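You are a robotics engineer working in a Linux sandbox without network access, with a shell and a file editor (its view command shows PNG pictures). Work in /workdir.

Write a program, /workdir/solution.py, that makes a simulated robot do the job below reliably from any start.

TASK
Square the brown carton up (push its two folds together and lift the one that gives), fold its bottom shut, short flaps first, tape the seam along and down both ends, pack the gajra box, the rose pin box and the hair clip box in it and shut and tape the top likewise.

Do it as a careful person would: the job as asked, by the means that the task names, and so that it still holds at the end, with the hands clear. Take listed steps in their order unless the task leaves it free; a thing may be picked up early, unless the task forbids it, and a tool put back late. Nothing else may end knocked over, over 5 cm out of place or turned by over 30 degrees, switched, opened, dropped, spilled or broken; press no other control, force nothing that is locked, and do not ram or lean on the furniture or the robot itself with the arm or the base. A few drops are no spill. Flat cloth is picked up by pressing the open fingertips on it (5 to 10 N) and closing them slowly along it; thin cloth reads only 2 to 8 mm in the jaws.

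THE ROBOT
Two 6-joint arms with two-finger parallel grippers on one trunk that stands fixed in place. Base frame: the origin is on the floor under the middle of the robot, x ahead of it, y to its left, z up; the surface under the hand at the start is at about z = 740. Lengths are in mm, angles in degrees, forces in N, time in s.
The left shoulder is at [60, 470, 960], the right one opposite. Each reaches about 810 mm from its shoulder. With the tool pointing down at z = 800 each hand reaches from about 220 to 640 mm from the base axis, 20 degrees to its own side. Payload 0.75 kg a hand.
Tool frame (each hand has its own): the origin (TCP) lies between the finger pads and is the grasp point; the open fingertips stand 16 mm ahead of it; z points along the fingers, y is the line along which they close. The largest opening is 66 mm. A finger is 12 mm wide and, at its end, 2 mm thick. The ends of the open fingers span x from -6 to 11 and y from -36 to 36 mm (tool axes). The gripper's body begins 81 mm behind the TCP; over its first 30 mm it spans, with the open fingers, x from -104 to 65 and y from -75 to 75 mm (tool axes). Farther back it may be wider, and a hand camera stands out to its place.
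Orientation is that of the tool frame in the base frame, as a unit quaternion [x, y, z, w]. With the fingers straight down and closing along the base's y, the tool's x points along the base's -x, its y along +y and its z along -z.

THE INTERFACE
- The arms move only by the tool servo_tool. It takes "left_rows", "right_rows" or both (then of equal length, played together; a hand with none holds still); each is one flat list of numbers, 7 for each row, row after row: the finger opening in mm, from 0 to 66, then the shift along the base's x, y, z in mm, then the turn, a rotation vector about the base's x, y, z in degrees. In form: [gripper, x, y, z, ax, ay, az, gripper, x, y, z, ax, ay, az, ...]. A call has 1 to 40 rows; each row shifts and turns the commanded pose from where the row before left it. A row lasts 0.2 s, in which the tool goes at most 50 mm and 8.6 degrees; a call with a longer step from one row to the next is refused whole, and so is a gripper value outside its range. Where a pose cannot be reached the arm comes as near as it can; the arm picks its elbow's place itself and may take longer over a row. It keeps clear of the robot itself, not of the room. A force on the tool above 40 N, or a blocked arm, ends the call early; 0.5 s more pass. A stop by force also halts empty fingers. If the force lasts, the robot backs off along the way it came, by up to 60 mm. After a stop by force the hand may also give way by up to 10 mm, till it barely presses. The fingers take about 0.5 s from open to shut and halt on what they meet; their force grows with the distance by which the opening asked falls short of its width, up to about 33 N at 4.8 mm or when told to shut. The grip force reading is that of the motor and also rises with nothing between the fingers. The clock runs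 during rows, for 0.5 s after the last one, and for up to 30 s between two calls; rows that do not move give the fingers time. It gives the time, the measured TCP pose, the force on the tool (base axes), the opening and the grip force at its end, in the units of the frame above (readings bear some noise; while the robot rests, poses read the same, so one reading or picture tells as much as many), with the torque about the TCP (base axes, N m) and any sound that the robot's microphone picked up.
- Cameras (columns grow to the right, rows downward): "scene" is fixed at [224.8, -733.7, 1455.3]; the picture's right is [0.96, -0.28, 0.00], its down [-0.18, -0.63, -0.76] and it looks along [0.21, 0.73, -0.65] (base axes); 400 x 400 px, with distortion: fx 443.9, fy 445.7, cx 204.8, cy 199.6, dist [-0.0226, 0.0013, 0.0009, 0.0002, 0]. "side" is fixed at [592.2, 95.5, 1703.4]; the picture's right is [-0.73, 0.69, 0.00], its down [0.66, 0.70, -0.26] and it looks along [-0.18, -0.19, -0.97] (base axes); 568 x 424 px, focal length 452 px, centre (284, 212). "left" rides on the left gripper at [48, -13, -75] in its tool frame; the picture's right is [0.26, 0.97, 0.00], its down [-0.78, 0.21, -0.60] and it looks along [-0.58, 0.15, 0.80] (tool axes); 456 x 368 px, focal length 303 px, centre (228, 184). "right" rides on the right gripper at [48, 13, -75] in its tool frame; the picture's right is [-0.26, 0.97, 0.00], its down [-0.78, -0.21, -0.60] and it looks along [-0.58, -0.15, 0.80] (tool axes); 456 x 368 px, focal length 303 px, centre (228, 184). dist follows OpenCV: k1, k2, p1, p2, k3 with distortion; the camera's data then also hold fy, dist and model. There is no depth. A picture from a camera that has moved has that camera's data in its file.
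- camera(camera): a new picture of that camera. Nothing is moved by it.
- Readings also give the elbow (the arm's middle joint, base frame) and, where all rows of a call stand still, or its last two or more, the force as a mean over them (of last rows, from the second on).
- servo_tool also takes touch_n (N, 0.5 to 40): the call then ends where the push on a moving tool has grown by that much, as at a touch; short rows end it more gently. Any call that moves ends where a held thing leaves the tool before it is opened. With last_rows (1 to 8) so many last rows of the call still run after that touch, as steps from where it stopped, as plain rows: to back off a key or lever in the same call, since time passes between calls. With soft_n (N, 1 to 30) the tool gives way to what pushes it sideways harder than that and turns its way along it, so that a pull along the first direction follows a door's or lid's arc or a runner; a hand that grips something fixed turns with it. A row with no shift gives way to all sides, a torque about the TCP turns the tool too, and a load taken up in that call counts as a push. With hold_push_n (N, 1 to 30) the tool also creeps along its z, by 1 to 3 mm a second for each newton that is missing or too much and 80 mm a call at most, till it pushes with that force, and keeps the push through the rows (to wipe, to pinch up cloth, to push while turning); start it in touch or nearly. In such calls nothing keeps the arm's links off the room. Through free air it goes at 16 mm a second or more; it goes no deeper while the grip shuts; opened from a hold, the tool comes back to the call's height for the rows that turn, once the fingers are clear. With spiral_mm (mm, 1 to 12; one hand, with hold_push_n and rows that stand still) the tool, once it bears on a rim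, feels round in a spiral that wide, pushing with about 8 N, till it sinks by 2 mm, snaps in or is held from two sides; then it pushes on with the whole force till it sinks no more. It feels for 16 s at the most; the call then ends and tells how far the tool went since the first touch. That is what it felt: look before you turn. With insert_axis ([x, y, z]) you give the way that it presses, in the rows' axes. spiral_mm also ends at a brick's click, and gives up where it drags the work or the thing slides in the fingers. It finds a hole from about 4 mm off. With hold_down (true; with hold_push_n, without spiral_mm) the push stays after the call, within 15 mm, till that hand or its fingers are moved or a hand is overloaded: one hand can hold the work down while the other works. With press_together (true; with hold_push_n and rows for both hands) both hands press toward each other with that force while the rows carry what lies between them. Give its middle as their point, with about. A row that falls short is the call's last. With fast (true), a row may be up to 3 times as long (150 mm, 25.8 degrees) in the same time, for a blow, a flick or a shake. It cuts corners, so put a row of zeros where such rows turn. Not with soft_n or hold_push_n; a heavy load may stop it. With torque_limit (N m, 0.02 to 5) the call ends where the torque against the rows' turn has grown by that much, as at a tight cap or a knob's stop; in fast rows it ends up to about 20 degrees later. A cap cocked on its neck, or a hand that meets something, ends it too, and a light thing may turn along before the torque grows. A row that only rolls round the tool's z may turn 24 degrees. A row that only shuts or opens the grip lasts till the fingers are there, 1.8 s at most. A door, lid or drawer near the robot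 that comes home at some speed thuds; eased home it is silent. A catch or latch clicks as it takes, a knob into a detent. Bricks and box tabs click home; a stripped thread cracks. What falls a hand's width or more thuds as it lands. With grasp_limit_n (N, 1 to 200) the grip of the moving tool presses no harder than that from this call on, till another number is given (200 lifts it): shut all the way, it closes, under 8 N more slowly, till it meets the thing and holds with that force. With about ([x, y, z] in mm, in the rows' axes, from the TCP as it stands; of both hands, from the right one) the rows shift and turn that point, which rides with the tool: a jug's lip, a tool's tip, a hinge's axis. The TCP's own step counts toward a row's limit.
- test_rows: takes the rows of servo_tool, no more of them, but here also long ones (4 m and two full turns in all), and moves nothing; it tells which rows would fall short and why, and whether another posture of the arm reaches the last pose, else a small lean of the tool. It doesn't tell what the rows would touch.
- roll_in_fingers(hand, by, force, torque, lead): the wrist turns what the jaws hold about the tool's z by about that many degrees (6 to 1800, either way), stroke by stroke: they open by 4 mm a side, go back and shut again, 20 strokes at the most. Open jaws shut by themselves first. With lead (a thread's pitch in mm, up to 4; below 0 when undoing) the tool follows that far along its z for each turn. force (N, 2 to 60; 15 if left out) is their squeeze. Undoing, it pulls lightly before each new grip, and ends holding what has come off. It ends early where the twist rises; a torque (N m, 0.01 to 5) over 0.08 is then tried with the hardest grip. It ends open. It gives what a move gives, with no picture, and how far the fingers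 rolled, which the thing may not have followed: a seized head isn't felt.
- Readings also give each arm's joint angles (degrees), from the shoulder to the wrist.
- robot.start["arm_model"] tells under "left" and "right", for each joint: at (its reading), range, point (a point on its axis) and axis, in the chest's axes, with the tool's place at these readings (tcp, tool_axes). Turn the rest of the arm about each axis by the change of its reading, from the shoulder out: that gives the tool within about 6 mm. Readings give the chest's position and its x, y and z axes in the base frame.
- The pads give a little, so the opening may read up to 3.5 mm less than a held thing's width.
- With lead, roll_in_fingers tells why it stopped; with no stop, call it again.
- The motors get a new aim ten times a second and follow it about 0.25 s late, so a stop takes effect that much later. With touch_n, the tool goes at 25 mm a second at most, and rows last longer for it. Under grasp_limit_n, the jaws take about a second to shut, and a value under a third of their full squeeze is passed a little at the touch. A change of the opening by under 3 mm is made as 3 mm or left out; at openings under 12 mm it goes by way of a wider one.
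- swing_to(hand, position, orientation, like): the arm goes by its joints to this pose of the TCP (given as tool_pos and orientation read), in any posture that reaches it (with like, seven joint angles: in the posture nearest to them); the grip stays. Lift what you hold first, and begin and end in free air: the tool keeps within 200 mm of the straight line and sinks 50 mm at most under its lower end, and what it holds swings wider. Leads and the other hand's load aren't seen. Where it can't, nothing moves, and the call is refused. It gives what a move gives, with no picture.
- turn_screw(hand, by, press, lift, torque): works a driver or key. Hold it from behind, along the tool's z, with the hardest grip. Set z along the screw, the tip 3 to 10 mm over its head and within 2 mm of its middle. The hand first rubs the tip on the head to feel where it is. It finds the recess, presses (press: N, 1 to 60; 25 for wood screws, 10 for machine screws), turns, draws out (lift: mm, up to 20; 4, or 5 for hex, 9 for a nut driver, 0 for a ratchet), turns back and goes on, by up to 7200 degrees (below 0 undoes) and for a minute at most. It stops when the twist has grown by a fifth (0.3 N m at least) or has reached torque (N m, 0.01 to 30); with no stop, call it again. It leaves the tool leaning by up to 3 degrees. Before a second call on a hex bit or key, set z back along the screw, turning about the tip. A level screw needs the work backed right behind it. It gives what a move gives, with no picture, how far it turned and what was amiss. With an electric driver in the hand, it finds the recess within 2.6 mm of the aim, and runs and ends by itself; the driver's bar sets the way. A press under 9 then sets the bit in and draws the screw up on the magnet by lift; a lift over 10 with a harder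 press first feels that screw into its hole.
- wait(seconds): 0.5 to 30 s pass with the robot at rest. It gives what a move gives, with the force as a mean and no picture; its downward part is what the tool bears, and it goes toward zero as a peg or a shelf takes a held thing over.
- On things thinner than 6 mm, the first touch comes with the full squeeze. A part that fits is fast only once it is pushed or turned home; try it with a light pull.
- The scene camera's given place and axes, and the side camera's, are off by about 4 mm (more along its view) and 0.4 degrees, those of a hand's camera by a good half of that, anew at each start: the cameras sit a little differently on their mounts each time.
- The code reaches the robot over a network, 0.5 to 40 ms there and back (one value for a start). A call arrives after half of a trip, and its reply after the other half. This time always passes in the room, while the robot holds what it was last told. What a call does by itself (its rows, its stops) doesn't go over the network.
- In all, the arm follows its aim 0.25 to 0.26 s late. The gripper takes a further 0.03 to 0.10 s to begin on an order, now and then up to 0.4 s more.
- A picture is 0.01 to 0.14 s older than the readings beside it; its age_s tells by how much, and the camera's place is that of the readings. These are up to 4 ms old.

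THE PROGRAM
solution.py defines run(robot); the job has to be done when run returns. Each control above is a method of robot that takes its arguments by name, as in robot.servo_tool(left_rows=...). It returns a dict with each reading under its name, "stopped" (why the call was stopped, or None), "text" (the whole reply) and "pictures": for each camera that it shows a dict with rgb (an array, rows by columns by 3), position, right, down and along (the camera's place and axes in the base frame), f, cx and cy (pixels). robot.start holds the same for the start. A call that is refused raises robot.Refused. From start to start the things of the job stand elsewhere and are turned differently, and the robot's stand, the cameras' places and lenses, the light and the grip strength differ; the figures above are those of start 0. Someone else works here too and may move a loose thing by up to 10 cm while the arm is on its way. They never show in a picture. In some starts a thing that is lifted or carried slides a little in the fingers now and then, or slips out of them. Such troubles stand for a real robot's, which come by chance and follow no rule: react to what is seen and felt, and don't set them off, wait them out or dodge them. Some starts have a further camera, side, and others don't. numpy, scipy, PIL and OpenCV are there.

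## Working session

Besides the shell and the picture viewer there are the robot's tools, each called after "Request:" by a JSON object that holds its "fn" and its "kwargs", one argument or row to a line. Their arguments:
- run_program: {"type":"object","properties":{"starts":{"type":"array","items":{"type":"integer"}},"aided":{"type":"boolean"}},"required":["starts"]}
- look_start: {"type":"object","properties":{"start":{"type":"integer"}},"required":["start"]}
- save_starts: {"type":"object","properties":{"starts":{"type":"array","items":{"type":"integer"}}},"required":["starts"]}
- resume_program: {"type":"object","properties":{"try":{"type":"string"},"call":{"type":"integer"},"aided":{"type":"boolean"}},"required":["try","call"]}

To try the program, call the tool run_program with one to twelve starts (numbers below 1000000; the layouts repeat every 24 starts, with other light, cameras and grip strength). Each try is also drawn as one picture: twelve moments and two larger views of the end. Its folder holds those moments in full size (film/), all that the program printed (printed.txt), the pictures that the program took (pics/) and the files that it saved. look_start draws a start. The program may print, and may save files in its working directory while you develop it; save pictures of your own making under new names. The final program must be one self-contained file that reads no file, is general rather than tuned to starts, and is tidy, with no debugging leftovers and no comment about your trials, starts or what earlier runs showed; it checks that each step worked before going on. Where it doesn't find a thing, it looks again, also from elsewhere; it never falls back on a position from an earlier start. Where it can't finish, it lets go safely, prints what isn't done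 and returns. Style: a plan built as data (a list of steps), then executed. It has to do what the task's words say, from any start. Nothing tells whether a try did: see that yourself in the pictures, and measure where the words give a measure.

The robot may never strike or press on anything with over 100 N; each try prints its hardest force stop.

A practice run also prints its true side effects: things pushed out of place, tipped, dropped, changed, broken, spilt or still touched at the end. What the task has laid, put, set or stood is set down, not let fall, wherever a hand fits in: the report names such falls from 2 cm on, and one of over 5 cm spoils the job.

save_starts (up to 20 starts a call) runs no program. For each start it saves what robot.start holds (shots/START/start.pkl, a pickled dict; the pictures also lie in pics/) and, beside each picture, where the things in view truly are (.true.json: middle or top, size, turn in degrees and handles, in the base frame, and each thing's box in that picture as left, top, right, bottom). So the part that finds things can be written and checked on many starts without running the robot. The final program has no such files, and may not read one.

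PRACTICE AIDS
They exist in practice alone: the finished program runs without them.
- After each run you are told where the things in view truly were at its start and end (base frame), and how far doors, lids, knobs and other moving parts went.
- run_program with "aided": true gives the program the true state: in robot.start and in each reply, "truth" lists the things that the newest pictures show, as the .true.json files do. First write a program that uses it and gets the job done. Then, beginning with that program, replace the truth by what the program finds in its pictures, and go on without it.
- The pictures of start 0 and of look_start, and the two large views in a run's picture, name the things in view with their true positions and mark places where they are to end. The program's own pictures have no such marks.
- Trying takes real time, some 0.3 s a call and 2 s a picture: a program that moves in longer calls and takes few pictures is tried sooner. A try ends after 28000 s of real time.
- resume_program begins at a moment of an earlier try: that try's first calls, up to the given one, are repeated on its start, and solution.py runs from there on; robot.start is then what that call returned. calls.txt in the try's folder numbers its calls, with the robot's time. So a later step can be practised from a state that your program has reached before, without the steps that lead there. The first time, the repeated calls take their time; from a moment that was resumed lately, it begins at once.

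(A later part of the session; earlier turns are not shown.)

```bash
cd /workdir && sed -n 1,520p src/job.py
```

```text
# ---------------------------------------------------------------- the job

SEAM_YAW, FOLD_YAW = 162.0, 150.0
HANDLE_GRIPS = [(abs(tilt) / 12 + abs(side) / 4, roll, tilt, side)
                for roll, tilt, side in product((0, 180), (0, 25, -25, 45, -45), (0, 15, -15, 30, -30))]
CARTON_AREA, BOX_AREA = ((230, 600), (-450, 130)), ((190, 800), (-600, 330))


class Job:
    def __init__(self, robot):
        self.rig = Rig(robot)
        self.eyes = Eyes(self.rig)
        self.rests = {hand: self.eyes.out_of_view(hand) for hand in HANDS}
        self.carton = self.gun = self.leaflet = None
        self.boxes, self.packed, self.furniture = {}, [], []
        self.front = self.edge = self.gun_home = self.gun_hold = self.doubted = None
        self.held, self.taped = {}, set()
        self.attempt = self.aside = 0

    # ------------------------------------------------------------ moving

    def obstacles(self, *without):
        things = [self.carton, self.gun, self.leaflet, *self.boxes.values()]
        return self.furniture + [block for thing in things if thing and not any(thing is other for other in without)
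                                 for block in thing.blocks()]

    def other_arm(self, hand):
        other = HANDS[hand == "left"]
        return arm_blocks(other, self.rig.q[other])

    def must(self, **move):
        if not self.rig.move(**move):
            raise Trouble(self.rig.stop.split(";")[0])

    def glide(self, hand, stops, opening, push):
        """Takes a hand by its joints through these postures."""
        path = joint_path(hand, [self.rig.q[hand]] + stops)
        self.must(**{hand: [Way(*chain(hand, q)[:2], opening, push) for q in path]}, step=45, turn=8, rest=1, free=0.7)

    def go(self, hand, way, without=(), load=None):
        """Takes a hand through free air to a waypoint, round what is known to be in the way."""
        opening = self.rig.goal[hand].grip if way.grip is None else way.grip
        if self.rig.q[hand][4] < 0:
            self.rig.swing(hand, self.rig.q[hand] * vec(1, 1, 1, 0, 0, 0) + vec(0, -20, 0, 0, 40, 0))
        first, last = self.rig.q[hand], joints(hand, way.tip, way.R)
        stops = route(hand, first, last, self.obstacles(*without) + self.other_arm(hand), opening, load)
        self.glide(hand, stops[1:], opening, way.push)

    def is_resting(self, hand):
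        return np.linalg.norm(self.rig.goal[hand].tip - self.rests[hand].tip) < 20

    def rest(self, *hands):
        for hand in hands or HANDS:
            if not self.is_resting(hand):
                self.go(hand, self.rests[hand])

    def back_off(self, hand, distance, opening=None):
        self.rig.shift(hand, -self.rig.goal[hand].R[:, 2] * distance, opening, step=15)

    def pinch(self, hand, surely=True):
        self.rig.grip(hand, 0)
        if surely and not 1 < self.rig.width(hand) < 9:
            raise Trouble("the fingers did not get the card")

    def pick(self, hand, options, what, *without):
        found = choose(hand, options, self.obstacles(*without) + self.other_arm(hand))
        if found is None:
            raise Trouble(f"the {hand} hand cannot get at {what}")
        return found

    def release(self, hand, opening):
        self.held.pop(hand, None)
        self.rig.move(**{hand: self.rig.goal[hand].shifted(0, opening)}, rest=3, options={"grasp_limit_n": 200})

    def withdraw(self, hand):
        """Takes a hand away from whatever it touches, and puts back what it carries."""
        rig, load = self.rig, self.held.get(hand)
        if np.linalg.norm(rig.pose(hand)[0] - self.rests[hand].tip) < 30 and not load:
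            return self.release(hand, 66)
        if load and rig.width(hand) > 12:
            rig.shift(hand, Z * np.clip(965 - rig.goal[hand].tip[2], 70, 200), step=12)
            if isinstance(load[0], Gun):
                self.put_gun()
            else:
                self.put_box(hand, *load)
        else:
            self.release(hand, min(rig.width(hand) + 25, 66))
            self.back_off(hand, 80)
            rig.shift(hand, Z * 30, step=15)
        self.rest(hand)

    def let_go(self):
        for hand in ("right", "left", "right", "left"):
            try:
                self.withdraw(hand)
            except (Trouble, self.rig.robot.Refused) as trouble:
                print(f"The {hand} hand did not get clear: {trouble}.")

    # ------------------------------------------------------------ looking

    def look_about(self):
        """Swings the resting arms, to see with their cameras and past them."""
        views, free = [], [hand for hand in HANDS if self.is_resting(hand)]
        for turn in (-20, 20):
            for hand in free:
                self.glide(hand, [vec(25 - 10 * MIRROR[hand] + turn, -22, 105, 0, 100, 0)], 66, np.zeros(3))
                views.append(self.eyes.view(hand))
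            views += self.eyes.views()
        for hand in free:
            self.rest(hand)
        return views

    def find(self, name, search, views=None):
        """What a search finds in the fixed cameras' pictures, or else from elsewhere."""
        found = search(views or self.eyes.views()) or search(self.look_about())
        if not found:
            raise Trouble(f"the {name} is not to be seen")
        return found

    def find_box(self, name, views=None):
        """Looks for a box near where it was or, at first, left of the carton; failing that, anywhere."""
        last = self.boxes.get(name)
        guesses = [Box(0, 0, yaw, name, last.size if last else BOXES[name]) for yaw in (0, 45, 90, 135)]
        near = last.at()[:2, None] + (-130, 130) if last else (BOX_AREA[0], (self.carton.y + 150, 330))
        self.boxes[name] = self.find(name, lambda views: self.eyes.search(views, guesses, near)
                                     or self.eyes.search(views, guesses, BOX_AREA), views)
        return self.boxes[name]

    def find_gun(self, views=None):
        self.gun = self.find("tape gun", lambda views: self.eyes.find_gun(views, (0, 90, 180) if self.gun_home else (0,)), views)
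        return self.gun

    def find_carton(self, *keys, hands=()):
        """Fits the carton near where it should be, or else anywhere on the table."""
        def search(views):
            found = self.eyes.refine(views, self.carton, POSE + keys, 12)
            if found and found.apart(self.carton) < 40:
                return found
            guesses = [replace(self.carton, x=0, y=0, yaw=self.carton.yaw + turn) for turn in (0, -35, 35)]
            return self.eyes.search(views, guesses, CARTON_AREA, POSE + keys)

        self.carton = self.find("carton", search, self.eyes.views() + [self.eyes.view(hand) for hand in hands])
        return self.carton

    def find_flaps(self):
        """Sees how far the long flaps are folded in. Unless the pictures clearly say otherwise, they are as thought."""
        match, keys = Match(self.eyes.views(), self.carton, 110), POSE + ("left", "right")
        guesses = [replace(self.carton, left=left, right=right) for left, right in product((0, 45, 90), repeat=2)]
        other = match.climb(max((match.climb(guess, 8, 2) for guess in guesses), key=match.score), 8, keys=keys)
        same = match.climb(self.carton, 8)
        self.carton = other if match.score(other) > match.score(same) + 3000 else same
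        return self.carton

    def confirm(self, thing):
        """Makes sure that nobody has moved a thing while the hands were on their way to it."""
        if not (self.doubted and self.doubted.apart(thing) < 6) and self.eyes.has_moved(thing):
            self.doubted = replace(thing)
            raise Trouble("something has been moved")

    def take_stock(self, views):
        """Finds all things and the table's edges."""
        eyes = self.eyes
        self.leaflet = eyes.find_leaflet(views)
        eyes.set_decoys(views, self.leaflet.faces())
        guesses = [Carton(0, 0, yaw) for yaw in (-120, -90, -60)]
        self.carton = self.find("flat carton", lambda views: eyes.search(views, guesses, CARTON_AREA), views)
        self.carton.yaw = wrap(self.carton.yaw + 90, 180) - 90
        self.find_gun(views)
        leftmost = max(self.find_box(name, views).y for name in BOXES)
        things = (self.carton, self.gun, *self.boxes.values())
        self.edge = eyes.find_edge(views, 90, np.arange(leftmost + 20, 360, 2), np.arange(-760, -320, 5), things[:1])
        self.front = -eyes.find_edge(views, 180, np.arange(-350, -198, 2), np.arange(20, 760, 5) - self.edge, things, 5)
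        self.furniture = [Block((self.front + 400, self.edge - 600, TABLE - 50), np.eye(3), (800, 1200, 100)),
                          Block((20, 0, 780), np.eye(3), (320, 1200, 120))]
        next_table = [quad(vec(self.front + x, self.edge - y, TABLE), X * 50, Y * 50)
                      for x, y in product(range(50, 600, 100), (860, 960, 1060))]
        eyes.set_decoys(views, self.leaflet.faces(), next_table)

    def survey(self):
        self.rest()
        self.take_stock(self.eyes.views())

    def look_round(self, hand, target):
        """Pictures of a place from four postures of an arm that differ as much as may be."""
        options, taken = [], [vec(55, 20, 70, 0, 90, 55)]
        for roll, tilt, turn in product(range(0, 360, 30), (0, 25, 50), (0, -35, 35)):
            R = leaning(rot(Z, turn) @ level(target - SHOULDER[hand]), tilt) @ rot(Z, roll)
            sight = R @ vec(-0.58, -0.15 * MIRROR[hand], 0.8)
            way = Way(target - sight * 330 - R @ vec(48, 13 * MIRROR[hand], -91), R, 66)
            q = joints(hand, way.tip, R)
            if way.tip[2] > 840 and sight[2] < -0.6 and abs(q[3]) < 125 and ease(hand, [way], self.obstacles()) > 18:
                options.append(q)
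        for _ in range(4):
            taken.append(max(options, key=lambda q: min(np.linalg.norm((q - p) * vec(1, 1, 1, 1, 1.5, 0.5)) for p in taken)))
        views = []
        for q in sorted(taken[1:], key=lambda q: q[5]):
            self.go(hand, Way(*chain(hand, q)[:2], 66))
            self.rig.move(**{hand: self.rig.goal[hand]}, free=0.1)
            views.append(self.eyes.view(hand))
        self.rest(hand)
        return views

    def calibrate(self):
        """The hands are not quite where they read, nor the cameras where they are said to be."""
        near = sorted(self.boxes.values(), key=lambda box: box.x)[:2]
        targets = {"left": (near[0].at() + near[1].at() + self.carton.at(-120)) / 3, "right": self.carton.at(-30)}
        close = [view for hand in HANDS for view in self.look_round(hand, targets[hand])]
        views, still = self.eyes.views(), []
        for thing in (self.carton, *self.boxes.values()):
            now = self.eyes.refine(views, thing)
            if now and now.apart(thing) < 8:
                still.append(now)
            elif thing is self.carton:
                self.eyes.first = []
                self.take_stock(views)
                raise Trouble("the carton was moved")
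        self.eyes.calibrate(self.eyes.first + close + views, still)
        self.eyes.first = []
        self.take_stock(views)
        self.eyes.learn_background(views, self.carton)

    # ------------------------------------------------------------ where the work is done

    def squeeze_spot(self):
        x = min(max(420, self.front + 100), self.leaflet.x - 135)
        return Carton(x, min(self.gun.y + 305, self.edge - 385), -84)

    def fold_spot(self, y=-165):
        y = min(max(y, self.gun.y + 265), self.edge - 275)
        return Carton(min(max(370, self.front + 105), self.leaflet.x - 160), y, FOLD_YAW, "bottom up", 90)

    def pack_spot(self):
        return replace(self.fold_spot(), y=max(self.gun.y + 190, -235), yaw=SEAM_YAW, stance="upright")

    def square_spot(self):
        return Carton(self.fold_spot().x + 10, min(-120, self.edge - 260), -90, "bottom up", self.carton.shear + 6)

    def seam_spot(self):
        x = min(max(376 if self.packed else 350, self.front + 108), self.leaflet.x - 172)
        return Carton(x, min(-25, self.edge - 185), SEAM_YAW - max(x - 365, 0) / 8, "bottom up", 90)

    def work_area(self):
        flat, seam = self.squeeze_spot(), self.seam_spot()
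        return [self.carton.block(0, 0, TABLE, (360, 250, 50)), flat.block(0, 0, TABLE, (360, 250, 50)),
                flat.block(-235, 0, TABLE, (140, 110, 50)), seam.block(0, 0, TABLE, (250, 190, 50))]

    # ------------------------------------------------------------ the small boxes

    def grips(self, box, depth=20):
        for turn, tilt, along, side in product((0, 180), (0, 15, 30, 42, -15), (0, -15), (0, -10, 10)):
            turned = replace(box, yaw=box.yaw + turn)
            way = box_grip(turned, tilt, along, side, depth)
            yield (abs(tilt) / 8 + abs(along) / 4 + abs(side) / 2, [way.shifted(Z * 50, 66), way.shifted(0, 66)],
                   (turned, dict(tilt=tilt, along=along, side=side, depth=depth)))

    def pull_closer(self, box):
        """Drags a box that cannot be gripped where it lies toward the left shoulder."""
        top, others = box.at(z=TABLE + box.size[2]), self.obstacles(box)
        for hand in HANDS:
            options = []
            for heading, tilt in product(range(60, 200, 15), (30, 42)):
                moved = replace(box, x=box.x + 70 * cos(heading), y=box.y + 70 * sin(heading))
                way = Way(top, leaning(level(top - SHOULDER[hand]), tilt), 24, -Z * 6)
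                ways = [way.shifted(Z * 40, 24), way, way.shifted(az(heading) * 70, 24, way.push + az(heading) * 2)]
                if self.is_free(moved, others[2:], 3):
                    options.append((abs(wrap(heading - azimuth(SHOULDER["left"] - top))) / 5, ways, ways))
            ways = choose(hand, options, others)
            if ways:
                self.go(hand, ways[0])
                self.must(**{hand: touch_down(ways[1]) + [ways[2], ways[2].shifted(Z * 50)]}, step=8)
                return self.rest(hand)
        raise Trouble(f"neither hand gets at the {box.name}")

    def take_box(self, hand, name, choices):
        """Grips and lifts a box. Returns it, turned as the grip takes it, and the grip."""
        for attempt in range(5):
            box = self.find_box(name) if attempt else self.boxes[name]
            found = choose(hand, choices(box), self.obstacles(box))
            if not found:
                self.pull_closer(box)
                continue
            turned, grip = found
            self.go(hand, box_grip(turned, **grip).shifted(Z * 45, 66))
            seen = self.eyes.close_look(hand, turned)
            if not seen:
                self.rest(hand)
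                continue
            way = box_grip(seen, **grip)
            self.must(**{hand: [way.shifted(Z * 35), way]}, step=8, rest=1)
            self.rig.move(**{hand: way.shifted(0, 0)}, rest=7, options={"grasp_limit_n": 9})
            if abs(self.rig.width(hand) - box.size[1]) < 7:
                self.held[hand] = (seen, {**grip, "side": 0})
                self.must(**{hand: way.shifted(Z * 55)}, step=10)
                return self.held[hand]
            if abs(self.rig.width(hand) - box.size[2]) < 7:
                self.boxes[name] = replace(box, size=box.size[[0, 2, 1]])
            self.must(**{hand: [way.shifted(0, 66)] * 3 + [way.shifted(Z * 55)]}, step=10)
            self.rest(hand)
        raise Trouble(f"the {name} could not be gripped")

    def load(self, box, grip):
        way = box_grip(box, **grip)
        return (box.corners() - way.tip) @ way.R

    def put_box(self, hand, box, grip):
        way = box_grip(box, **grip)
        self.go(hand, way.shifted(Z * 50), [self.boxes[box.name]], self.load(box, grip))
        self.must(**{hand: way.shifted(-Z)}, step=8, rest=1)
        self.release(hand, 66)
        self.must(**{hand: way.shifted(Z * 55)}, step=12)
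        self.boxes[box.name] = box

    def is_free(self, box, blocks, gap):
        rim = np.array([box.at(a * box.size[0] / 2, b * box.size[1] / 2, TABLE + 4)
                        for a in np.linspace(-1, 1, 7) for b in (-1, 1)])
        return (rim[:, 0].min() > self.front + 4 and rim[:, 1].max() < self.edge - 4
                and all(block.distance(rim).min() > gap for block in blocks))

    def parking(self, box, grip):
        """A place for a box at the table's left edge, out of the way of the work."""
        others = self.obstacles(self.boxes[box.name])[2:]
        area, options = self.work_area(), []
        for x, inward, yaw in product(np.arange(30, 480, 10), (32, 40, 55, 70, 100, 130), range(0, 360, 30)):
            spot = replace(box, x=self.front + x, y=self.edge - inward, yaw=yaw)
            if self.is_free(spot, area, 0) and self.is_free(spot, others, 14):
                way = box_grip(spot, **grip)
                options.append((x / 20 + inward / 6, [way.shifted(Z * 50, 66), way.shifted(0, 66)], spot))
        return choose("left", options, self.obstacles(self.boxes[box.name]))

    def clear_table(self):
        """Moves the boxes that lie where the carton will be worked on, or out of reach."""
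        if self.carton.is_open():
            return
        for attempt in range(10):
            views = self.eyes.views()
            boxes = sorted((self.find_box(name, views) for name in BOXES), key=lambda box: box.x)
            in_the_way = [box for box in boxes
                          if min(block.distance(box.corners()).min() for block in self.work_area()) < -4]
            far = [box for box in boxes if not choose("left", self.grips(box), self.obstacles(*boxes))]
            if in_the_way:
                box, grip = self.take_box("left", in_the_way[0].name, self.grips)
                self.put_box("left", self.parking(box, grip) or box, grip)
                self.rest("left")
            elif far:
                self.pull_closer(far[0])
            else:
                return
        raise Trouble("there is no room for the boxes")

    # ------------------------------------------------------------ squaring up

    def find_stance(self):
        """Sees whether trouble has left the empty carton flat, lying open or standing."""
        if not self.attempt:
            return
        guesses = [Carton(0, 0, yaw, "lying", shear) for yaw in (-115, -90, -65) for shear in (2, 50)]
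        if self.carton.stance != "lying":
            guesses += [replace(self.carton, x=0, y=0, yaw=self.carton.yaw + turn) for turn in (0, 60, 120)]
        found = self.find("carton", lambda views: self.eyes.search(views, guesses, CARTON_AREA, POSE + ("shear",)))
        usual = -90 if found.stance == "lying" else -150
        self.carton = replace(found, yaw=usual + wrap(found.yaw - usual, 180), shear=found.shear if found.shear > 10 else 2)

    def slide_flat(self):
        """Drags the flat carton under both hands to where its folds can be reached."""
        goal = self.squeeze_spot()
        for attempt in range(4):
            carton = self.find_carton()
            if carton.apart(goal) < 14 or carton.shear > 10:
                return
            paths = {}
            for hand, end in zip(HANDS, (-1, 1)):
                options = []
                for along, across, tilt, turn in product((110, 145), (0, -45, -85), (0, 15, 30, 42), (0, -30, 30)):
                    a, b = (c.at(along * end, across, TABLE + 8) for c in (carton, goal))
                    way = Way(a, leaning(rot(Z, turn) @ level(a - SHOULDER[hand]), tilt), 0, -Z * 9)
                    pull = way.push + unit(b - a + 1e-3) * 3
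                    ways = [way.shifted(Z * 40, 0), way, way.shifted(0, 0, pull), way.shifted(b - a, 0, pull),
                            way.shifted(b - a, 0, way.push), way.shifted(b - a + Z * 40, 0)]
                    options.append((tilt / 10 + abs(turn) / 15 + along / 30 - across / 30, ways, ways))
                paths[hand] = self.pick(hand, options, "the flat carton", carton)
                self.go(hand, paths[hand][0])
            self.must(**{hand: touch_down(path[1]) + path[2:] for hand, path in paths.items()}, step=7)
            self.carton = goal
            self.rest()
        raise Trouble("the flat carton does not slide into place")

    def squeeze_open(self):
        """Holds the left fold, pushes the right fold toward it and lifts it past square. The flat carton gives only
        when it is pushed right at its creases, so the height of the right one is measured from the table."""
        rig, carton = self.rig, self.carton
        if carton.is_open():
            return
        _, e, _, k = carton.frame()
        fold = carton.at(-(LENGTH + WIDTH * cos(carton.shear)) / 2, 0, TABLE + 3)
        lift = min((rot(k, -12) @ tool(-Z, e * roll) for roll in (1, -1)), key=lambda R: abs(joints("right", fold, R)[5]))
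        finger = lift[:, 1] * np.sign(lift[:, 1] @ e) * 30

        def stop(angle, force, roll, pitch):
            R = rot(e, pitch) @ rot(k, np.interp(angle, (30, 100), (30, 42))) @ tool(-Z, -e * roll)
            return Way(fold + e * 2, R, 0, e * force - Z * 3)

        def lifter(angle, force, height=0):
            corner = fold + e * (LENGTH + 1 + WIDTH * cos(angle)) + Z * (WIDTH * sin(angle) + height)
            return Way(corner - finger, lift, 60, -unit(corner - fold) * force)

        def squeeze(*arc, rest=1):
            """Goes through angles and forces. Returns how far apart the two folds then are."""
            arc = [(max(angle, carton.shear), force) for angle, force in arc]
            self.must(left=[stop(*step, roll, pitch) for step in arc], right=[lifter(*step, height) for step in arc],
                      step=4, rest=rest)
            return np.linalg.norm(rig.pose("right")[0] + unit(finger) * rig.width("right") / 2 - rig.pose("left")[0])

        def gives_way(crease):
            nonlocal height
            for gap in (16, 12, 8) + (5, 0) * 5:
                self.must(left=stop(0, 1, roll, pitch), right=lifter(2, 0, height).shifted(e * gap, 60, -e * 2 * (gap == 0)),
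                          step=4, rest=1)
                miss = crease - rig.pose("right")[0][2]
                if gap == 0 and abs(miss) < 0.9:
                    break
                height += 0.8 * miss * (gap != 5)
            if squeeze((2, 3), (2, 6)) - squeeze((5, 9), *[(9, 13)] * 8, (26, 12), rest=3) > 4:
                return True
            squeeze((2, 6), (2, 0))

        roll, pitch = self.pick("left", [(abs(pitch) / 5, [stop(0, 0, roll, pitch).shifted(Z * z - e * 14) for z in (60, 5)],
                                         (roll, pitch)) for roll in (1, -1) for pitch in (0, 8, 16)], "the fold", carton)
        first = {"left": stop(0, 0, roll, pitch).shifted(-e * 16, 0, -Z * 2),
                 "right": lifter(carton.shear - 2, 0).shifted(e * 22 - Z, 60, -Z * 3)}
        for hand in HANDS:
            self.go(hand, first[hand].shifted(Z * 50, first[hand].grip))
        self.confirm(carton)
        self.must(**{hand: touch_down(way) for hand, way in first.items()}, step=8, rest=1)
        height, table = 3 * (carton.shear < 10), rig.pose("right")[0][2]
        if carton.shear < 10 and not any(gives_way(table + crease) for crease in (8, 9.5, 6.5, 8.5)):
            raise Trouble("the flat carton does not give")
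        squeeze((26, 11), (35, 10), (50, 7), (70, 5), (85, 4), (100, 4))
        rig.move(right=rig.goal["right"], rest=10)
        self.must(right=[lifter(85, 0, 3), lifter(70, 0, 3), lifter(70, 0, 8).shifted(e * 45), lifter(70, 0, 70).shifted(e * 50)],
                  left=[stop(100, 0, roll, pitch)] * 3 + [stop(60, 0, roll, pitch).shifted(Z * 60 - e * 50)], step=7)
        self.carton = replace(carton, shear=55)
        self.carton.x, self.carton.y, _ = fold + e * (100 + WIDTH / 2 * cos(55))
        self.rest()
        if not self.find_carton("shear").is_open():
            raise Trouble("the carton did not open")

    def stand_up(self):
        """Pinches the upper wall through the open end and turns the carton up onto its top flaps."""
        carton, goal, options = self.carton, self.square_spot(), []
        if carton.stance != "lying":
            return
        hinge, axes = wall_frame(carton)
        e, _, k = axes.T
        for along, turn, roll in product((0, -25, -50), (0, -12, -24, 12), (1, -1)):
            R = tool(rot(Z, turn) @ -k, Z * roll)
            held = Way(hinge + e * along - k * 6 + Z * CARD / 2, R)
            ways = [Way(held.tip - R[:, 2] * back + Z * up, rot(np.cross(Z, R[:, 2]), tilt) @ R, 64)
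                    for back, up, tilt in ((100, 6, 40), (62, 0, 31), (0, 0, 7))]
            pose = carried(held, (hinge, axes))
            middle, last = carton.frame()[0], goal.frame()[0]
            for f, height in ((0, 25), (0.2, 62), (0.45, 45), (0.75, 35), (1, 18), (1, 0)):
                A = slerp(axes, wall_frame(goal)[1], f)
                centre = middle + (last - middle) * min(1, f / 0.45) + Z * height
                ways.append(pose(centre + A @ axes.T @ (hinge - middle), A))
            options.append((abs(along) / 12 + abs(turn) / 6, ways, ways))
        ways = self.pick("right", options, "the carton's open end", carton)
        self.go("right", ways[0])
        self.confirm(carton)
        self.must(right=ways[1:3], step=10, rest=1)
        self.pinch("right")
        self.carton = goal
        self.must(right=ways[3:], step=10, turn=4, rest=2)

    def bend_square(self):
        """While the right hand holds a long wall, the left one pushes the carton past square, so that it stays so."""
        if self.rig.width("right") > 12:
            if abs(self.carton.shear - 90) < 8:
                return
            self.carry(self.square_spot(), self.hold_right_flap(self.square_spot(), -6))
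            self.rest("right")
            self.hold_right_flap(self.find_carton("shear"), -6)
        held = self.rig.goal["right"]
        for reach in (140, 146, 150, 150):
            carton = self.find_carton("shear")
            if carton.shear > 85:
                break
            hinge, axes = wall_frame(carton)
            e, n, _ = axes.T
            corner = (hinge - e * LENGTH / 2) * vec(1, 1, 0) + Z * 850
            options = []
            for turn, tilt, roll in product((0, -15, 15, -30), (58, 50, 66), (0, 180)):
                R, ways = leaning(rot(Z, turn) @ e, tilt) @ rot(Z, roll), []
                for angle in np.linspace(carton.shear, reach, 6):
                    s = e * cos(angle) + n * sin(angle)
                    out = np.cross(Z, s)
                    ways.append(Way(corner - s * 110 + out * (CARD + 5), R, 0, -out * np.interp(angle, (70, 130), (3, 8))))
                ways = [ways[0].shifted(-e * 45, 0)] + ways
                options.append((abs(turn) / 10 + abs(tilt - 58) / 4, ways, ways))
            ways = self.pick("left", options, "the short wall", carton)
            self.go("left", ways[0])
            self.must(left=ways[1:], step=5, rest=20)
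            self.must(left=[way.shifted(0) for way in ways[-2::-1]], step=10)
            self.must(right=[held.shifted(Z * 12)] * 5 + [held], step=4, rest=1)
            self.carton = replace(carton, shear=86)
            self.carton.x, self.carton.y, _ = hinge - (e * cos(86) + n * sin(86)) * WIDTH / 2
            self.rest("left")
        if abs(carton.shear - 90) > 12:
            raise Trouble("the carton does not stay square")
        self.carry(self.fold_spot(), held)
        self.rest("right")

    def carry(self, goal, held, lift=14):
        """Takes the pinched carton to a place, either way round, and lets go."""
        pose, options = carried(held, (self.carton.at(), rot(Z, self.carton.yaw))), []
        for turn in wrap(goal.yaw - self.carton.yaw + vec(0, 180)):
            ways = [pose(self.carton.at() + (goal.at() - self.carton.at()) * f + Z * lift,
                         rot(Z, self.carton.yaw + turn * f)) for f in np.linspace(0, 1, 5)]
            ways.append(ways[-1].shifted(-Z * (lift + 1)))
            options.append((abs(turn) / 10, ways, ways))
```

```bash
cd /workdir && sed -n 520,1030p src/job.py
```

```text
            options.append((abs(turn) / 10, ways, ways))
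        self.must(right=self.pick("right", options, "the carton's next place", self.carton), step=10, turn=4, rest=1)
        self.release("right", 45)
        self.back_off("right", 100)
        self.carton = replace(self.carton, x=goal.x, y=goal.y, yaw=goal.yaw)

    def hold_right_flap(self, goal, height):
        """Pinches the right long flap from above, down to this height over its crease, ready to carry it to a place."""
        carton, options = self.carton, []
        hinge, out = carton.hinge("right")
        for roll in (1, -1):
            way = Way(hinge + out * CARD / 2 + Z * height, tool(-Z, out * roll), 45)
            last = carried(way, (carton.at(), rot(Z, carton.yaw)))(goal.at(), rot(Z, goal.yaw))
            options.append((0, [way.shifted(Z * (92 - height), 45), way, last], way))
        way = self.pick("right", options, "the long flap", carton)
        self.go("right", way.shifted(Z * (92 - height), 45))
        self.confirm(carton)
        self.must(right=way, step=12)
        self.pinch("right")
        return way

    def bring_to(self, goal):
        """Slides the standing carton to a place."""
        for attempt in range(3):
            if self.find_carton().apart(goal) < 25:
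                return
            self.carry(goal, self.hold_right_flap(goal, 22), 4 if self.packed else 12)
            self.rest("right")
        raise Trouble("the carton does not get to its place")

    # ------------------------------------------------------------ the flaps

    def fold_short_flap(self, side):
        """Bends the flap in by its top, then opens the fingers so that the outer one presses it past flat."""
        self.bring_to(self.pack_spot() if self.packed else self.fold_spot())
        carton = self.carton
        hinge, out = carton.hinge(side)
        axis = np.cross(out, Z)

        def at(R, angle, radius, tilt, gap, opening=None):
            bent, tilted, share = rot(axis, angle), rot(axis, tilt), min(angle / 30, 1)
            tip = hinge - R[:, 0] * 22 + bent @ (Z * radius + out * CARD) - tilted @ out * gap / 2 - Z * 5 * share
            return Way(tip, tilted @ R, gap if opening is None else opening, -Z * 4 * share)

        bending = [(angle, 42, angle, CARD, 0) for angle in (15, 30, 45, 55)]
        pressing = [(57, 42, 53, 14), (60, 42, 50, 18), (63, 42, 43, 26), (66, 41, 35, 34), (69, 40, 27, 46),
                    (90, 37, 22, 46), (100, 35, 10, 46), (110, 35, 0, 46), (120, 38, 0, 46), (132, 44, 0, 46)]
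        leaving = [(90, 36, 0, 46), (50, 75, 0, 46), (20, 115, 0, 46)]
        rolls = [tool(-Z, out * roll) for roll in (1, -1)]
        R = self.pick("right", [(0, [at(R, *step) for step in bending + pressing + leaving], R) for R in rolls],
                      "a short flap", carton)
        start = at(R, 0, 42, 0, CARD, 55)
        self.go("right", start.shifted(Z * 50, 55))
        self.confirm(carton)
        self.must(right=start, step=12)
        self.pinch("right", surely=self.attempt < 2)
        self.rig.move(right=[at(R, *step) for step in bending], step=4, turn=4, rest=1)
        self.must(right=[at(R, *step) for step in pressing], step=4, turn=4, rest=15)
        self.must(right=[at(R, *step).shifted(0) for step in leaving], step=10)
        setattr(self.carton, side, 70)
        self.rest("right")

    def shut_long_flaps(self):
        """The right hand holds the short flaps down while the left one bends its long flap over them. Then the right
        hand pushes the other one shut, and the left one ends up holding both."""
        rig, fresh = self.rig, self.carton.right < 25
        if fresh:
            self.bring_to(self.seam_spot())
        carton = self.carton if fresh else self.find_flaps()
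        hinge, o = carton.hinge("left")
        t, middle = az(carton.yaw), carton.at(z=hinge[2])
        R = tool(-Z * cos(60) - t * sin(60), o)

        def side(angle, opening=0, back=0, force=3):
            bent, share = rot(np.cross(o, Z), angle), np.clip(angle / 30, 0, 1)
            tip = hinge + bent @ (t * 55 + Z * 32 + o * CARD / 2 - R[:, 2] * back) - Z * 3 * share
            return Way(tip, rot(np.cross(o, Z), max(angle, -12)) @ R, opening, -Z * force * share - o * max(force - 3, 0))

        def pusher(angle, force=0, off=0):
            normal = -o * cos(angle) + Z * sin(angle)
            tip = middle - o * WIDTH / 2 - t * 3 + (Z * cos(angle) + o * sin(angle)) * 50 + normal * (7 + off)
            return Way(tip, leaning(o, 35) @ HALF_TURN, 66, -normal * force)

        def straddle(height, across, force):
            return Way(middle + t * 78 + Z * (4 + height) + o * across, leaning(-t, 28), 66, -Z * force)

        def bend_both():
            presser = Way(middle - o * 10 - Z * 20, leaning(o, 15) @ HALF_TURN, 66)
            above = presser.shifted(-presser.R[:, 2] * 105, 66)
            self.go("right", above)
            self.go("left", side(carton.left, 44, 68).shifted(Z * 35, 44))
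            self.confirm(carton)
            self.must(left=side(carton.left, 44, 68), step=10)
            self.must(right=presser, left=side(carton.left, 44), step=10, rest=1)
            if abs(carton.left) > 15:
                self.must(left=[side(angle, 24) for angle in np.linspace(carton.left, 0, 5)], step=5, turn=4)
            self.pinch("left")
            carton.left = 15
            self.must(left=[side(angle) for angle in (0, 10, 20, 30, 40, 52)], step=5, turn=4, rest=1)
            self.must(right=[above, pusher(0, 0, 30).shifted(Z * 50), pusher(0, 0, 25)], step=15)
            self.must(right=[pusher(0), pusher(0, 6), pusher(20, 8), pusher(35, 9)],
                      left=[side(52), side(52, force=7), side(52, force=8)], step=6)
            carton.right = 45
            self.must(right=[pusher(45, 9), pusher(60, 10), pusher(78, 11), pusher(93, 12)],
                      left=[side(38, force=force) for force in (8, 7, 5, 3)], step=6, turn=4, rest=2)
            self.must(left=[side(46), side(54)], step=5, turn=4, rest=8)
            rig.move(left=side(50, 22, force=0), rest=2)
            self.must(left=[side(48, 22, 70, 0).shifted(Z * up) for up in (6, 56)], step=14)

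        if fresh:
            bend_both()
        else:
            self.go("right", pusher(93, 0, 75).shifted(-o * 12, 66))
            self.must(right=[pusher(93, 0, 30).shifted(-o * 12), pusher(93, 12)], step=6, rest=2)
            self.go("left", straddle(90, 50, 0))
        self.must(left=[straddle(90, 50, 0), straddle(58, 50, 0)], step=14)
        self.must(left=[straddle(54, 26, 2), straddle(43, 14, 4), straddle(32, 3, 6), straddle(17, -3, 9),
                        straddle(0, -2, 13), straddle(0, 0, 15)], step=6, rest=2)
        self.must(right=[pusher(93, 0, 40).shifted(-o * 20), pusher(93, 0, 90).shifted(-o * 130)], step=15)
        self.carton = replace(carton, near=90, far=90, left=90, right=90)
        self.rest("right")
        seen = self.find_flaps()
        if min(seen.left, seen.right) < 50:
            self.carton.right = 45
            raise Trouble("a long flap is still open")
        self.carton = replace(seen, left=90, right=90)
        self.find_carton()

    # ------------------------------------------------------------ the tape

    def free_spot(self):
        """The middle of the table's bare part."""
        return vec(self.front + 185, min(self.edge - 525, -305), TABLE)

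    def handle_gun(self, gun, options):
        """Grips the fallen gun and moves it, by the easiest of (cost, grip, first part, second part) options."""
        def approach(way):
            return way.shifted(-way.R[:, 2] * 70, 60)

        way, first, second = self.pick("right", [(cost, [approach(way), way, *first], (way, first, second))
                                                 for cost, way, first, second in options], "the fallen gun", gun)
        self.go("right", approach(way))
        self.must(right=way, step=6, rest=1)
        self.rig.move(right=way.shifted(0, 0), rest=7, options={"grasp_limit_n": 20})
        if self.rig.width("right") > 14:
            self.must(right=first, step=12, turn=4)
            self.glide("right", [joints("right", second[0].tip, second[0].R)], 0, GUN_WEIGHT)
            self.must(right=second, step=10, turn=4, rest=2)
        self.release("right", 60)
        self.back_off("right", 80)
        self.rest("right")

    def hoists(self, gun):
        """Ways to lift the gun by its handle's end, so that it hangs in the fingers, and to lay it in its place."""
        def raised(gun, angle, up, *grip):
            pad = gun.at(141 - 266 * cos(angle), -18 * cos(gun.roll), TABLE + 29 + up + 266 * sin(angle))
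            return handle_grip(pad, gun.yaw, *grip)

        for cost, roll, tilt, side in HANDLE_GRIPS:
            lift = [with_gun(raised(gun, angle, up, roll, tilt * share, side * share))
                    for angle, share, up in ((25, 1, 0), (55, 0.7, 0), (85, 0.4, 0), (85, 0.4, 45))]
            lay = [with_gun(raised(self.gun_home, angle, up, roll + gun.roll, angle / 2.5))
                   for angle, up in ((80, 50), (75, 0), (50, 0), (25, 0), (0, 4))]
            yield cost + 3 * (roll != gun.roll), raised(gun, 0, 0, roll, tilt, side), lift, lay

    def drags(self, gun):
        """Ways to drag the gun to the bare part of the table, and to tip it over there if it stands on its tape."""
        shift = self.free_spot() - Y * 40 - gun.at(-20)
        for along, (cost, roll, tilt, side) in product((-95, -76, -120), HANDLE_GRIPS):
            pad = gun.point(along, -18, 0)
            way = handle_grip(pad, gun.yaw, roll, tilt, side)
            last = handle_grip(pad + shift + Z * 4, gun.yaw, roll, tilt, side + 55 * (gun.roll == 90))
            path = [with_gun(step) for step in (way.shifted(Z * 12), way.shifted(shift + Z * 12), last)]
            yield cost + max(self.edge - 750 - pad[1], 0) / 3, way, path, path[-1:]

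    def fetch_gun(self):
        """Sets the gun right where a fall has left it with the wrong side up, out of easy reach or at the table's end."""
        for attempt in range(5 if self.gun_home else 0):
            gun = self.find_gun()
            way = gun_grip(gun)
            handy = gun.at(-125)[1] > self.edge - 775 and ease("right", [way, way.shifted(Z * 40)], self.obstacles(gun)[1:])
            if handy and not gun.roll:
                return
            self.handle_gun(gun, self.hoists(gun) if handy and gun.roll == 180 else self.drags(gun))

    def lift_gun(self):
        """Grips the handle from above, the hand's small camera toward the nose, and lifts the gun."""
        gun = self.find_gun()
        way, self.gun_home = gun_grip(gun), self.gun_home or gun
        self.go("right", way.shifted(Z * 70, 55))
        self.confirm(gun)
        self.must(right=touch_down(way), step=10)
        self.rig.grip("right", 0, 5)
        if not 14 < self.rig.width("right") < 28 or gun.roll:
            raise Trouble("the fingers did not get the gun's handle")
        self.held["right"] = (gun,)
        self.must(right=with_gun(way.shifted(Z * 160)), step=12)

    def turning(self):
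        """Postures, low over the bare part of the table, in which the right arm turns the gun nose down. The straight
        wrist lies between the middle two."""
        spot = (self.free_spot() - SHOULDER["right"])[:2]
        waist, out = azimuth(spot), (np.linalg.norm(spot) - 495) / 5.2
        return [vec(waist, out + 13, 96 - out, 0, 45, 0), vec(waist, out, 113 - out, 0, 21, 0),
                vec(waist, out, 113 - out, 0, -21, 0), vec(waist - 12, out + 6, 120 - out, -42, -66, 28)]

    def take_gun(self):
        """Lifts the gun, turns it nose down and eases the grip for a moment, so that it hangs straight."""
        turning = self.turning()
        self.lift_gun()
        self.glide("right", turning[:2], 0, GUN_WEIGHT)
        self.rig.swing("right", turning[2], GUN_WEIGHT)
        self.glide("right", turning[3:], 0, GUN_WEIGHT)
        for squeeze in (12, 200):
            self.must(right=self.rig.goal["right"], rest=5, options={"grasp_limit_n": squeeze})
        if self.rig.width("right") < 12:
            raise Trouble("the gun has slipped out")

    def put_gun(self):
        way, turning = gun_grip(self.gun_home), self.turning()
        above = way.shifted(Z * 160)
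        if self.rig.q["right"][4] < 0:
            self.glide("right", turning[:1:-1], 0, GUN_WEIGHT)
            self.rig.swing("right", turning[1], GUN_WEIGHT)
            self.glide("right", turning[:1], 0, GUN_WEIGHT)
        self.glide("right", [joints("right", above.tip, above.R)], 0, GUN_WEIGHT)
        self.must(right=[way.shifted(Z * 25, 0, GUN_WEIGHT), way.shifted(0, 0)], step=8, rest=2)
        self.release("right", 55)
        self.back_off("right", 80)
        self.rest("right")

    def roller(self, along, height, lean, aside=0, skew=0, tilt=0, drag=0):
        """The waypoint that puts the gun's roller over the seam, along and above its middle. Skew turns the gun about
        the vertical, and tilt raises the fingers by so much at most toward the level."""
        carton, t = self.carton, az(self.carton.yaw)
        G = rot(Z, skew) @ gun_axes(t, lean)
        G = rot(t, np.clip(np.degrees(np.arcsin((G @ self.gun_hold.R)[2, 2])) - 4, -tilt, 0)) @ G
        place = carton.at(along, aside, carton.top() + height)
        return Way(place + G @ self.gun_hold.tip, G @ self.gun_hold.R, 0, GUN_WEIGHT + t * drag)

    def aim_gun(self, find):
        """The gun pivots in the fingers, so where its roller is has to be seen."""
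        for height in (45, 32, 32, 32):
            self.must(right=self.roller(-70, height, 15), step=12, turn=4, rest=1, free=0.7)
            expected = Nose(*self.carton.at(-70)[:2], self.carton.yaw, self.carton.top() + height, 15)
            nose = find(expected)
            if nose:
                G, (tip, R) = replace(nose, swing=nose.aside / 3.3).axes(), self.rig.pose("right")
                self.gun_hold = Way(G.T @ (tip - nose.at(0, nose.aside, nose.z)), G.T @ R, self.rig.width("right"))
                if height < 40 and max(abs(nose.aside), abs(nose.z - expected.z)) < 8:
                    return
        raise Trouble("the gun's roller does not get over the seam")

    def roll(self, *places, step=6, **pose):
        """Takes the roller through places given as along, height and lean. Returns how often tape unrolled."""
        before = self.rig.rips
        self.must(right=[self.roller(*place, **pose) for place in places], step=step, turn=4, rest=1)
        return self.rig.rips - before

    def roll_top(self, first, last, aside):
        """Sets the roller down on the seam and draws it along, keeping up the pressure. The handle leans the way it
        goes, so that the drag does not twist the gun. The touch also tells how far the gun has slid in the fingers."""
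        def comfort(pose):
            ways = [self.roller(along, height, lean, **pose) for along in (first, last) for height in (45, -10)]
            return min(margin("right", ways, self.rig.q["right"]), 5) - pose["skew"] / 12 - pose["tilt"] / 3

        lean = 12 + 11 * np.sign(last)
        pose = max((dict(aside=aside, skew=skew, tilt=tilt) for skew in (0, 6, 12) for tilt in (0, 4, 8, 12)), key=comfort)
        self.roll((first, 45, 12), step=14, **pose)
        height, rips, touches = 4, 0, []
        for along in np.linspace(first, last, 1 + abs(last - first) // 25):
            for attempt in range(8 if abs(along) < 85 else 1):
                moving = along != first
                rips += self.roll((along, height, lean if moving else 12), drag=2 * np.sign(last) * moving, **pose)
                lag = self.rig.lag("right")[2]
                touch, height = height + lag, max(height - np.clip(20 - lag, -4, 8), -40)
                if lag > 17:
                    break
            touches.append(touch)
        self.roll((last, 45, lean), step=10, **pose)
        self.gun_hold.tip[0] -= np.median(touches) - ROLLER
        return rips

    def roll_wall(self, end, aside):
        """Sets the roller against a short wall and presses until the tape unrolls: at the near wall by moving in, at
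        the far one by twisting the hand. The gun gives way by prying the fingers open. Returns in how many places tape
        unrolled; if in none, the gun may have slid, which a touch of the top tells."""
        self.find_carton(hands=["left"])
        rig, offset, shut = self.rig, np.zeros(3), self.gun_hold.grip
        along, lean, tilt, advance, turn = (116, 60, 30, 6, 0) if end > 0 else (110, -12, 0, 0, 3.5)
        approach = [(0, 60, 15), (end * 138, 40, max(lean, 0))]
        self.roll(*approach, step=12, aside=aside, tilt=tilt)
        twist = max(3.3 * (rig.width("right") - shut), 0)

        def twisted(along, height, offset=0):
            way = self.roller(end * along, height, lean, aside)
            return Way(way.tip + offset, rot(np.cross(Z, az(self.carton.yaw)), end * twist) @ way.R, 0, GUN_WEIGHT)

        def press(height, tries):
            nonlocal along, twist, offset
            before = rig.rips
            for attempt in range(tries):
                self.must(right=twisted(along, height, offset), step=5, turn=3, rest=1)
                if rig.rips > before:
                    return True
                offset = np.clip(offset + 0.8 * (twisted(along, height).tip - rig.pose("right")[0]), -20, 20)
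                pried = rig.width("right") - shut
                if pried < 5.5 and np.linalg.norm(rig.lag("right")) < 45:
                    along, twist = along - advance, max(twist + turn, 3.3 * pried)
            return False

        self.must(right=twisted(138, -20), step=12, turn=4)
        done = press(-20, 9) and 1 + (press(-45, 2) or press(5, 4))
        self.roll((end * 138, -20, lean), aside=aside)
        self.roll(*approach[::-1], step=12, aside=aside, tilt=tilt)
        if not done:
            self.roll_top(0, -25, aside)
        return done

    def until_taped(self, part, least, stroke):
        """Repeats a stroke, more to one side or the other, until the tape has unrolled often enough."""
        for aside in self.aside + vec(0, 12, -12, 27, -27):
            if part not in self.taped and stroke(aside) >= least:
                self.aside, self.taped = aside, self.taped | {part}
        if part not in self.taped:
            raise Trouble(f"the tape does not stick to the {part}")

    def tack_seam(self):
        """Tapes a patch over the seam, so that the left hand can go over to holding the carton from the side."""
        rig = self.rig
        find = self.eyes.sight_along(self.carton)
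        self.take_gun()
        self.gun_hold = Way(vec(-185, 33, -18), rot(Y, -8) @ DOWN @ HALF_TURN)
        ready = self.roller(-70, 60, 15)
        self.glide("right", [joints("right", ready.tip, ready.R, rig.q["right"])], 0, GUN_WEIGHT)
        self.aim_gun(find)
        self.aside = 0
        self.until_taped("seam's far half", 4, lambda aside: self.roll_top(-8, -110, aside))
        self.roll((-145, 55, -5), step=12)
        self.must(left=rig.goal["left"].shifted(Z * 50), step=12)
        self.rest("left")
        hinge, o = self.find_carton().hinge("left")
        hold = Way(hinge + Z * CARD - o * 16, leaning(-o, 52), 50)
        self.go("left", hold.shifted(Z * 35, 50))
        self.must(left=[hold, hold.shifted(0, 50, -Z * 6), hold.shifted(0, 50, -Z * 18)], step=4, rest=2)

    def tape_seam(self):
        self.find_carton(hands=["left"])
        self.until_taped("seam's near half", 6, lambda aside: self.roll_top(-42, 110, aside))
        self.until_taped("far wall", 2, lambda aside: self.roll_wall(-1, aside))
        self.until_taped("near wall", 2, lambda aside: self.roll_wall(1, aside))

    def end_taping(self):
        if "right" in self.held:
            self.must(left=self.rig.goal["left"].shifted(Z * 60 + self.carton.hinge("left")[1] * 30), step=12)
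            self.put_gun()
            self.rest("left")
        for attempt in range(3):
            self.fetch_gun()
            if self.find_gun().apart(self.gun_home) < 36 + 20 * self.attempt:
                return
            self.lift_gun()
            self.put_gun()
        raise Trouble("the gun does not get back to its place")

    # ------------------------------------------------------------ turning over and packing

    def push_aside(self):
        """Pushes the shut carton to the right, where both hands get at its long walls."""
        def beside(carton, gap):
            o = carton.hinge("left")[1]
            return Way(carton.at(z=850) + o * (78 + gap), leaning(-o, 50), 66)

        spot = self.fold_spot(-110)
        for attempt in range(4):
            carton = self.find_carton()
            if carton.y < spot.y + 20 or carton.stance == "upright":
                return
            goal = replace(carton, x=spot.x, y=spot.y, yaw=176)
            self.go("left", beside(carton, 25))
            self.must(left=[beside(carton, 0), beside(goal, 0), beside(goal, 30)], step=6)
            self.carton = goal
            self.rest("left")
        raise Trouble("the carton does not slide")

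    def turn_over(self):
        """Clamps the long walls between both hands and rolls the carton over."""
        carton, goal = self.carton, self.fold_spot()
        if carton.stance == "upright":
            return
        o, middle, height = carton.hinge("left")[1], carton.at(z=829), 826
        shift = (goal.at() - carton.at()) * vec(1, 0, 0)
        best = (-np.inf, None)
        for way_round, rolls in product((1, -1), product((1, -1), repeat=2)):
            paths = {}
            for hand, side, roll in zip(HANDS, (1, -1), rolls):
                def at(gap, force, z, angle, f=0):
                    tip = (middle + shift * f + o * side * (WIDTH / 2 + CARD + gap)) * vec(1, 1, 0) + Z * z
                    return Way(tip, rot(o, angle * way_round) @ tool(-o * side, Z * roll), 22, -o * side * force)
                paths[hand] = ([at(22, 0, 829, 0), at(0, 8, 829, 0), at(0, 8, 865, 0)]
                               + [at(0, 8, 895, angle, angle / 180) for angle in range(20, 161, 20)]
                               + [at(0, 8, 865, 180, 1), at(0, 8, height, 180, 1), at(25, 0, height, 180, 1)])
            play = sum(min(margin(hand, path), clearance(path, self.obstacles(carton)[1:]), 20) for hand, path in paths.items())
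            best = max(best, (play, paths), key=lambda option: option[0])
        paths = best[1]
        for hand in HANDS:
            self.go(hand, paths[hand][0])
        self.confirm(carton)
        self.must(**{hand: path[1] for hand, path in paths.items()}, step=4, rest=3)
        self.must(**{hand: path[2:-1] for hand, path in paths.items()}, step=8, turn=5, rest=2)
        self.carton, self.taped = Carton(goal.x, carton.y, carton.yaw, "upright", 90), set()
        self.must(**{hand: path[-1] for hand, path in paths.items()}, step=3, rest=1)
        self.rest()
        self.find_carton()

    def bend_left_flap(self, tilts, stroke, leave):
        """Strokes the left flap with the left fingertips. The stroke and the way back are given outward and upward
        from the crease, the stroke with its push."""
        (hinge, o), options = self.carton.hinge("left"), []
        for turn, tilt in product((0, 15, 30, -15), tilts):
            R = leaning(rot(Z, turn) @ -o, tilt)
            ways = [Way(hinge + o * a + Z * b, R, 0, o * c + Z * d) for a, b, c, d in stroke]
            options.append((abs(turn) / 10 + abs(tilt - tilts[0]) / 5, ways, ways))
        ways = self.pick("left", options, "the long flap", self.carton)
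        self.go("left", ways[0])
        self.must(left=ways[1:], step=5, rest=15)
        self.must(left=[Way(hinge + o * a + Z * b, ways[0].R) for a, b in leave], step=10)

    def open_flap(self):
        """Bends the left long flap outward to make room for the hand."""
        self.find_carton()
        hold = self.hold_right_flap(self.pack_spot(), -8)
        self.bend_left_flap((35, 45, 25), ((-15, 95, 0, 0), (-25, 50, 0, 0), (5, 42, 2, 0), (30, 28, 2, -2),
                                           (42, 5, 0, -4), (42, -18, 0, -4)), ((42, 27), (42, 82)))
        self.carton.left = -60
        self.rest("left")
        self.carry(self.pack_spot(), hold)
        self.rest("right")
        if self.find_carton("left").left > -35:
            raise Trouble("the long flap does not stay open")

    def raise_flap(self):
        """Pushes the left long flap back up against the folded short ones."""
        self.find_carton()
        hold = self.hold_right_flap(self.seam_spot(), 15)
        self.bend_left_flap((65, 55), ((110, -15, 0, 0), (52, -12, 0, 0), (50, 12, -1, 1), (35, 36, -2, 1),
                                       (5, 48, -3, 0), (-12, 48, -4, 0)), ((30, 48), (85, 55)))
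        self.carton.left = -15
        self.rest("left")
        self.carry(self.seam_spot(), hold, 4)
        self.rest("right")
        if self.find_carton("left").left < -35:
            raise Trouble("the long flap does not stay up")

    def hand_over(self, name):
        """The left hand sets a box down beside the carton, where the right one can grip it."""
        self.bring_to(self.pack_spot())
        for attempt in range(4):
            if name in self.boxes and self.carton.blocks()[0].distance(self.find_box(name).at(z=800)) < -20:
                self.packed.append(self.boxes.pop(name))
            if name not in self.boxes:
                return
            others = self.obstacles(self.boxes[name])
            if choose("right", self.packing_grips(self.boxes[name]), others):
                return
            box, grip = self.take_box("left", name, self.grips)
            options = []
            for x, inside, yaw in product(np.arange(30, 200, 15), (15, 30, 45, 70), range(0, 360, 20)):
                y = SHOULDER["right"][1] + np.sqrt((597 - inside)**2 - (self.front + x - SHOULDER["right"][0])**2)
                spot = replace(box, x=self.front + x, y=y, yaw=yaw)
                if self.is_free(spot, others[2:], 12):
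                    value = max(ease("right", [way.shifted(shift, 66) for shift in (X * 8, Y * 8, -Y * 12)], others)
                                for _, (_, way), _ in self.packing_grips(spot))
                    way = box_grip(spot, **grip)
                    options.append((2 * (24 - value), [way.shifted(Z * 50, 66), way.shifted(0, 66)], spot))
            self.put_box("left", choose("left", options, others) or box, grip)
            self.rest("left")
        raise Trouble(f"the {name} does not get to the right hand")

    def pack(self, name, slot):
        """Puts a box in crosswise. At the carton's ends the hand has to tilt."""
        if name not in self.boxes:
            return
        carton = self.find_carton()
        box, grip = self.take_box("right", name, self.packing_grips)
        t, o = az(carton.yaw), carton.hinge("left")[1]
        upright = box_grip(replace(box, x=carton.x, y=carton.y, yaw=azimuth(o), foot=TABLE + 2 * CARD), **grip)
        seat = Way(upright.tip + t * 57 * slot + Z * (10 * abs(slot) + 3) + o * ((WIDTH - box.size[0]) / 2 - 13),
                   rot(np.cross(Z, t), -25 * slot) @ upright.R)
        up = seat.R[:, 2] / seat.R[2, 2]
        ways = [seat.shifted(up * height + o * across)
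                for height, across in ((185, 24), (145, 24), (105, 0), (50, 0), (30, 0), (15, 0), (0, 0))]
        self.go("right", ways[0], [self.boxes[name]], self.load(box, grip))
        self.confirm(carton)
        self.must(right=ways[1:4], step=7, rest=1)
        for way in ways[4:]:
            self.must(right=way, step=6, rest=1)
            if self.rig.lag("right")[2] > 13:
                break
        self.release("right", min(box.size[1] + 12, 66))
        self.packed.append(self.boxes.pop(name))
        self.must(right=[way.shifted(0) for way in ways[3::-1]], step=12)
        self.rest("right")

    def packing_grips(self, box):
        for turn in (0, 180):
            turned, grip = replace(box, yaw=box.yaw + turn), dict(tilt=0, along=12, side=0, depth=15)
            way = box_grip(turned, **grip)
            yield 0, [way.shifted(Z * 50, 66), way.shifted(0, 66)], (turned, grip)
```

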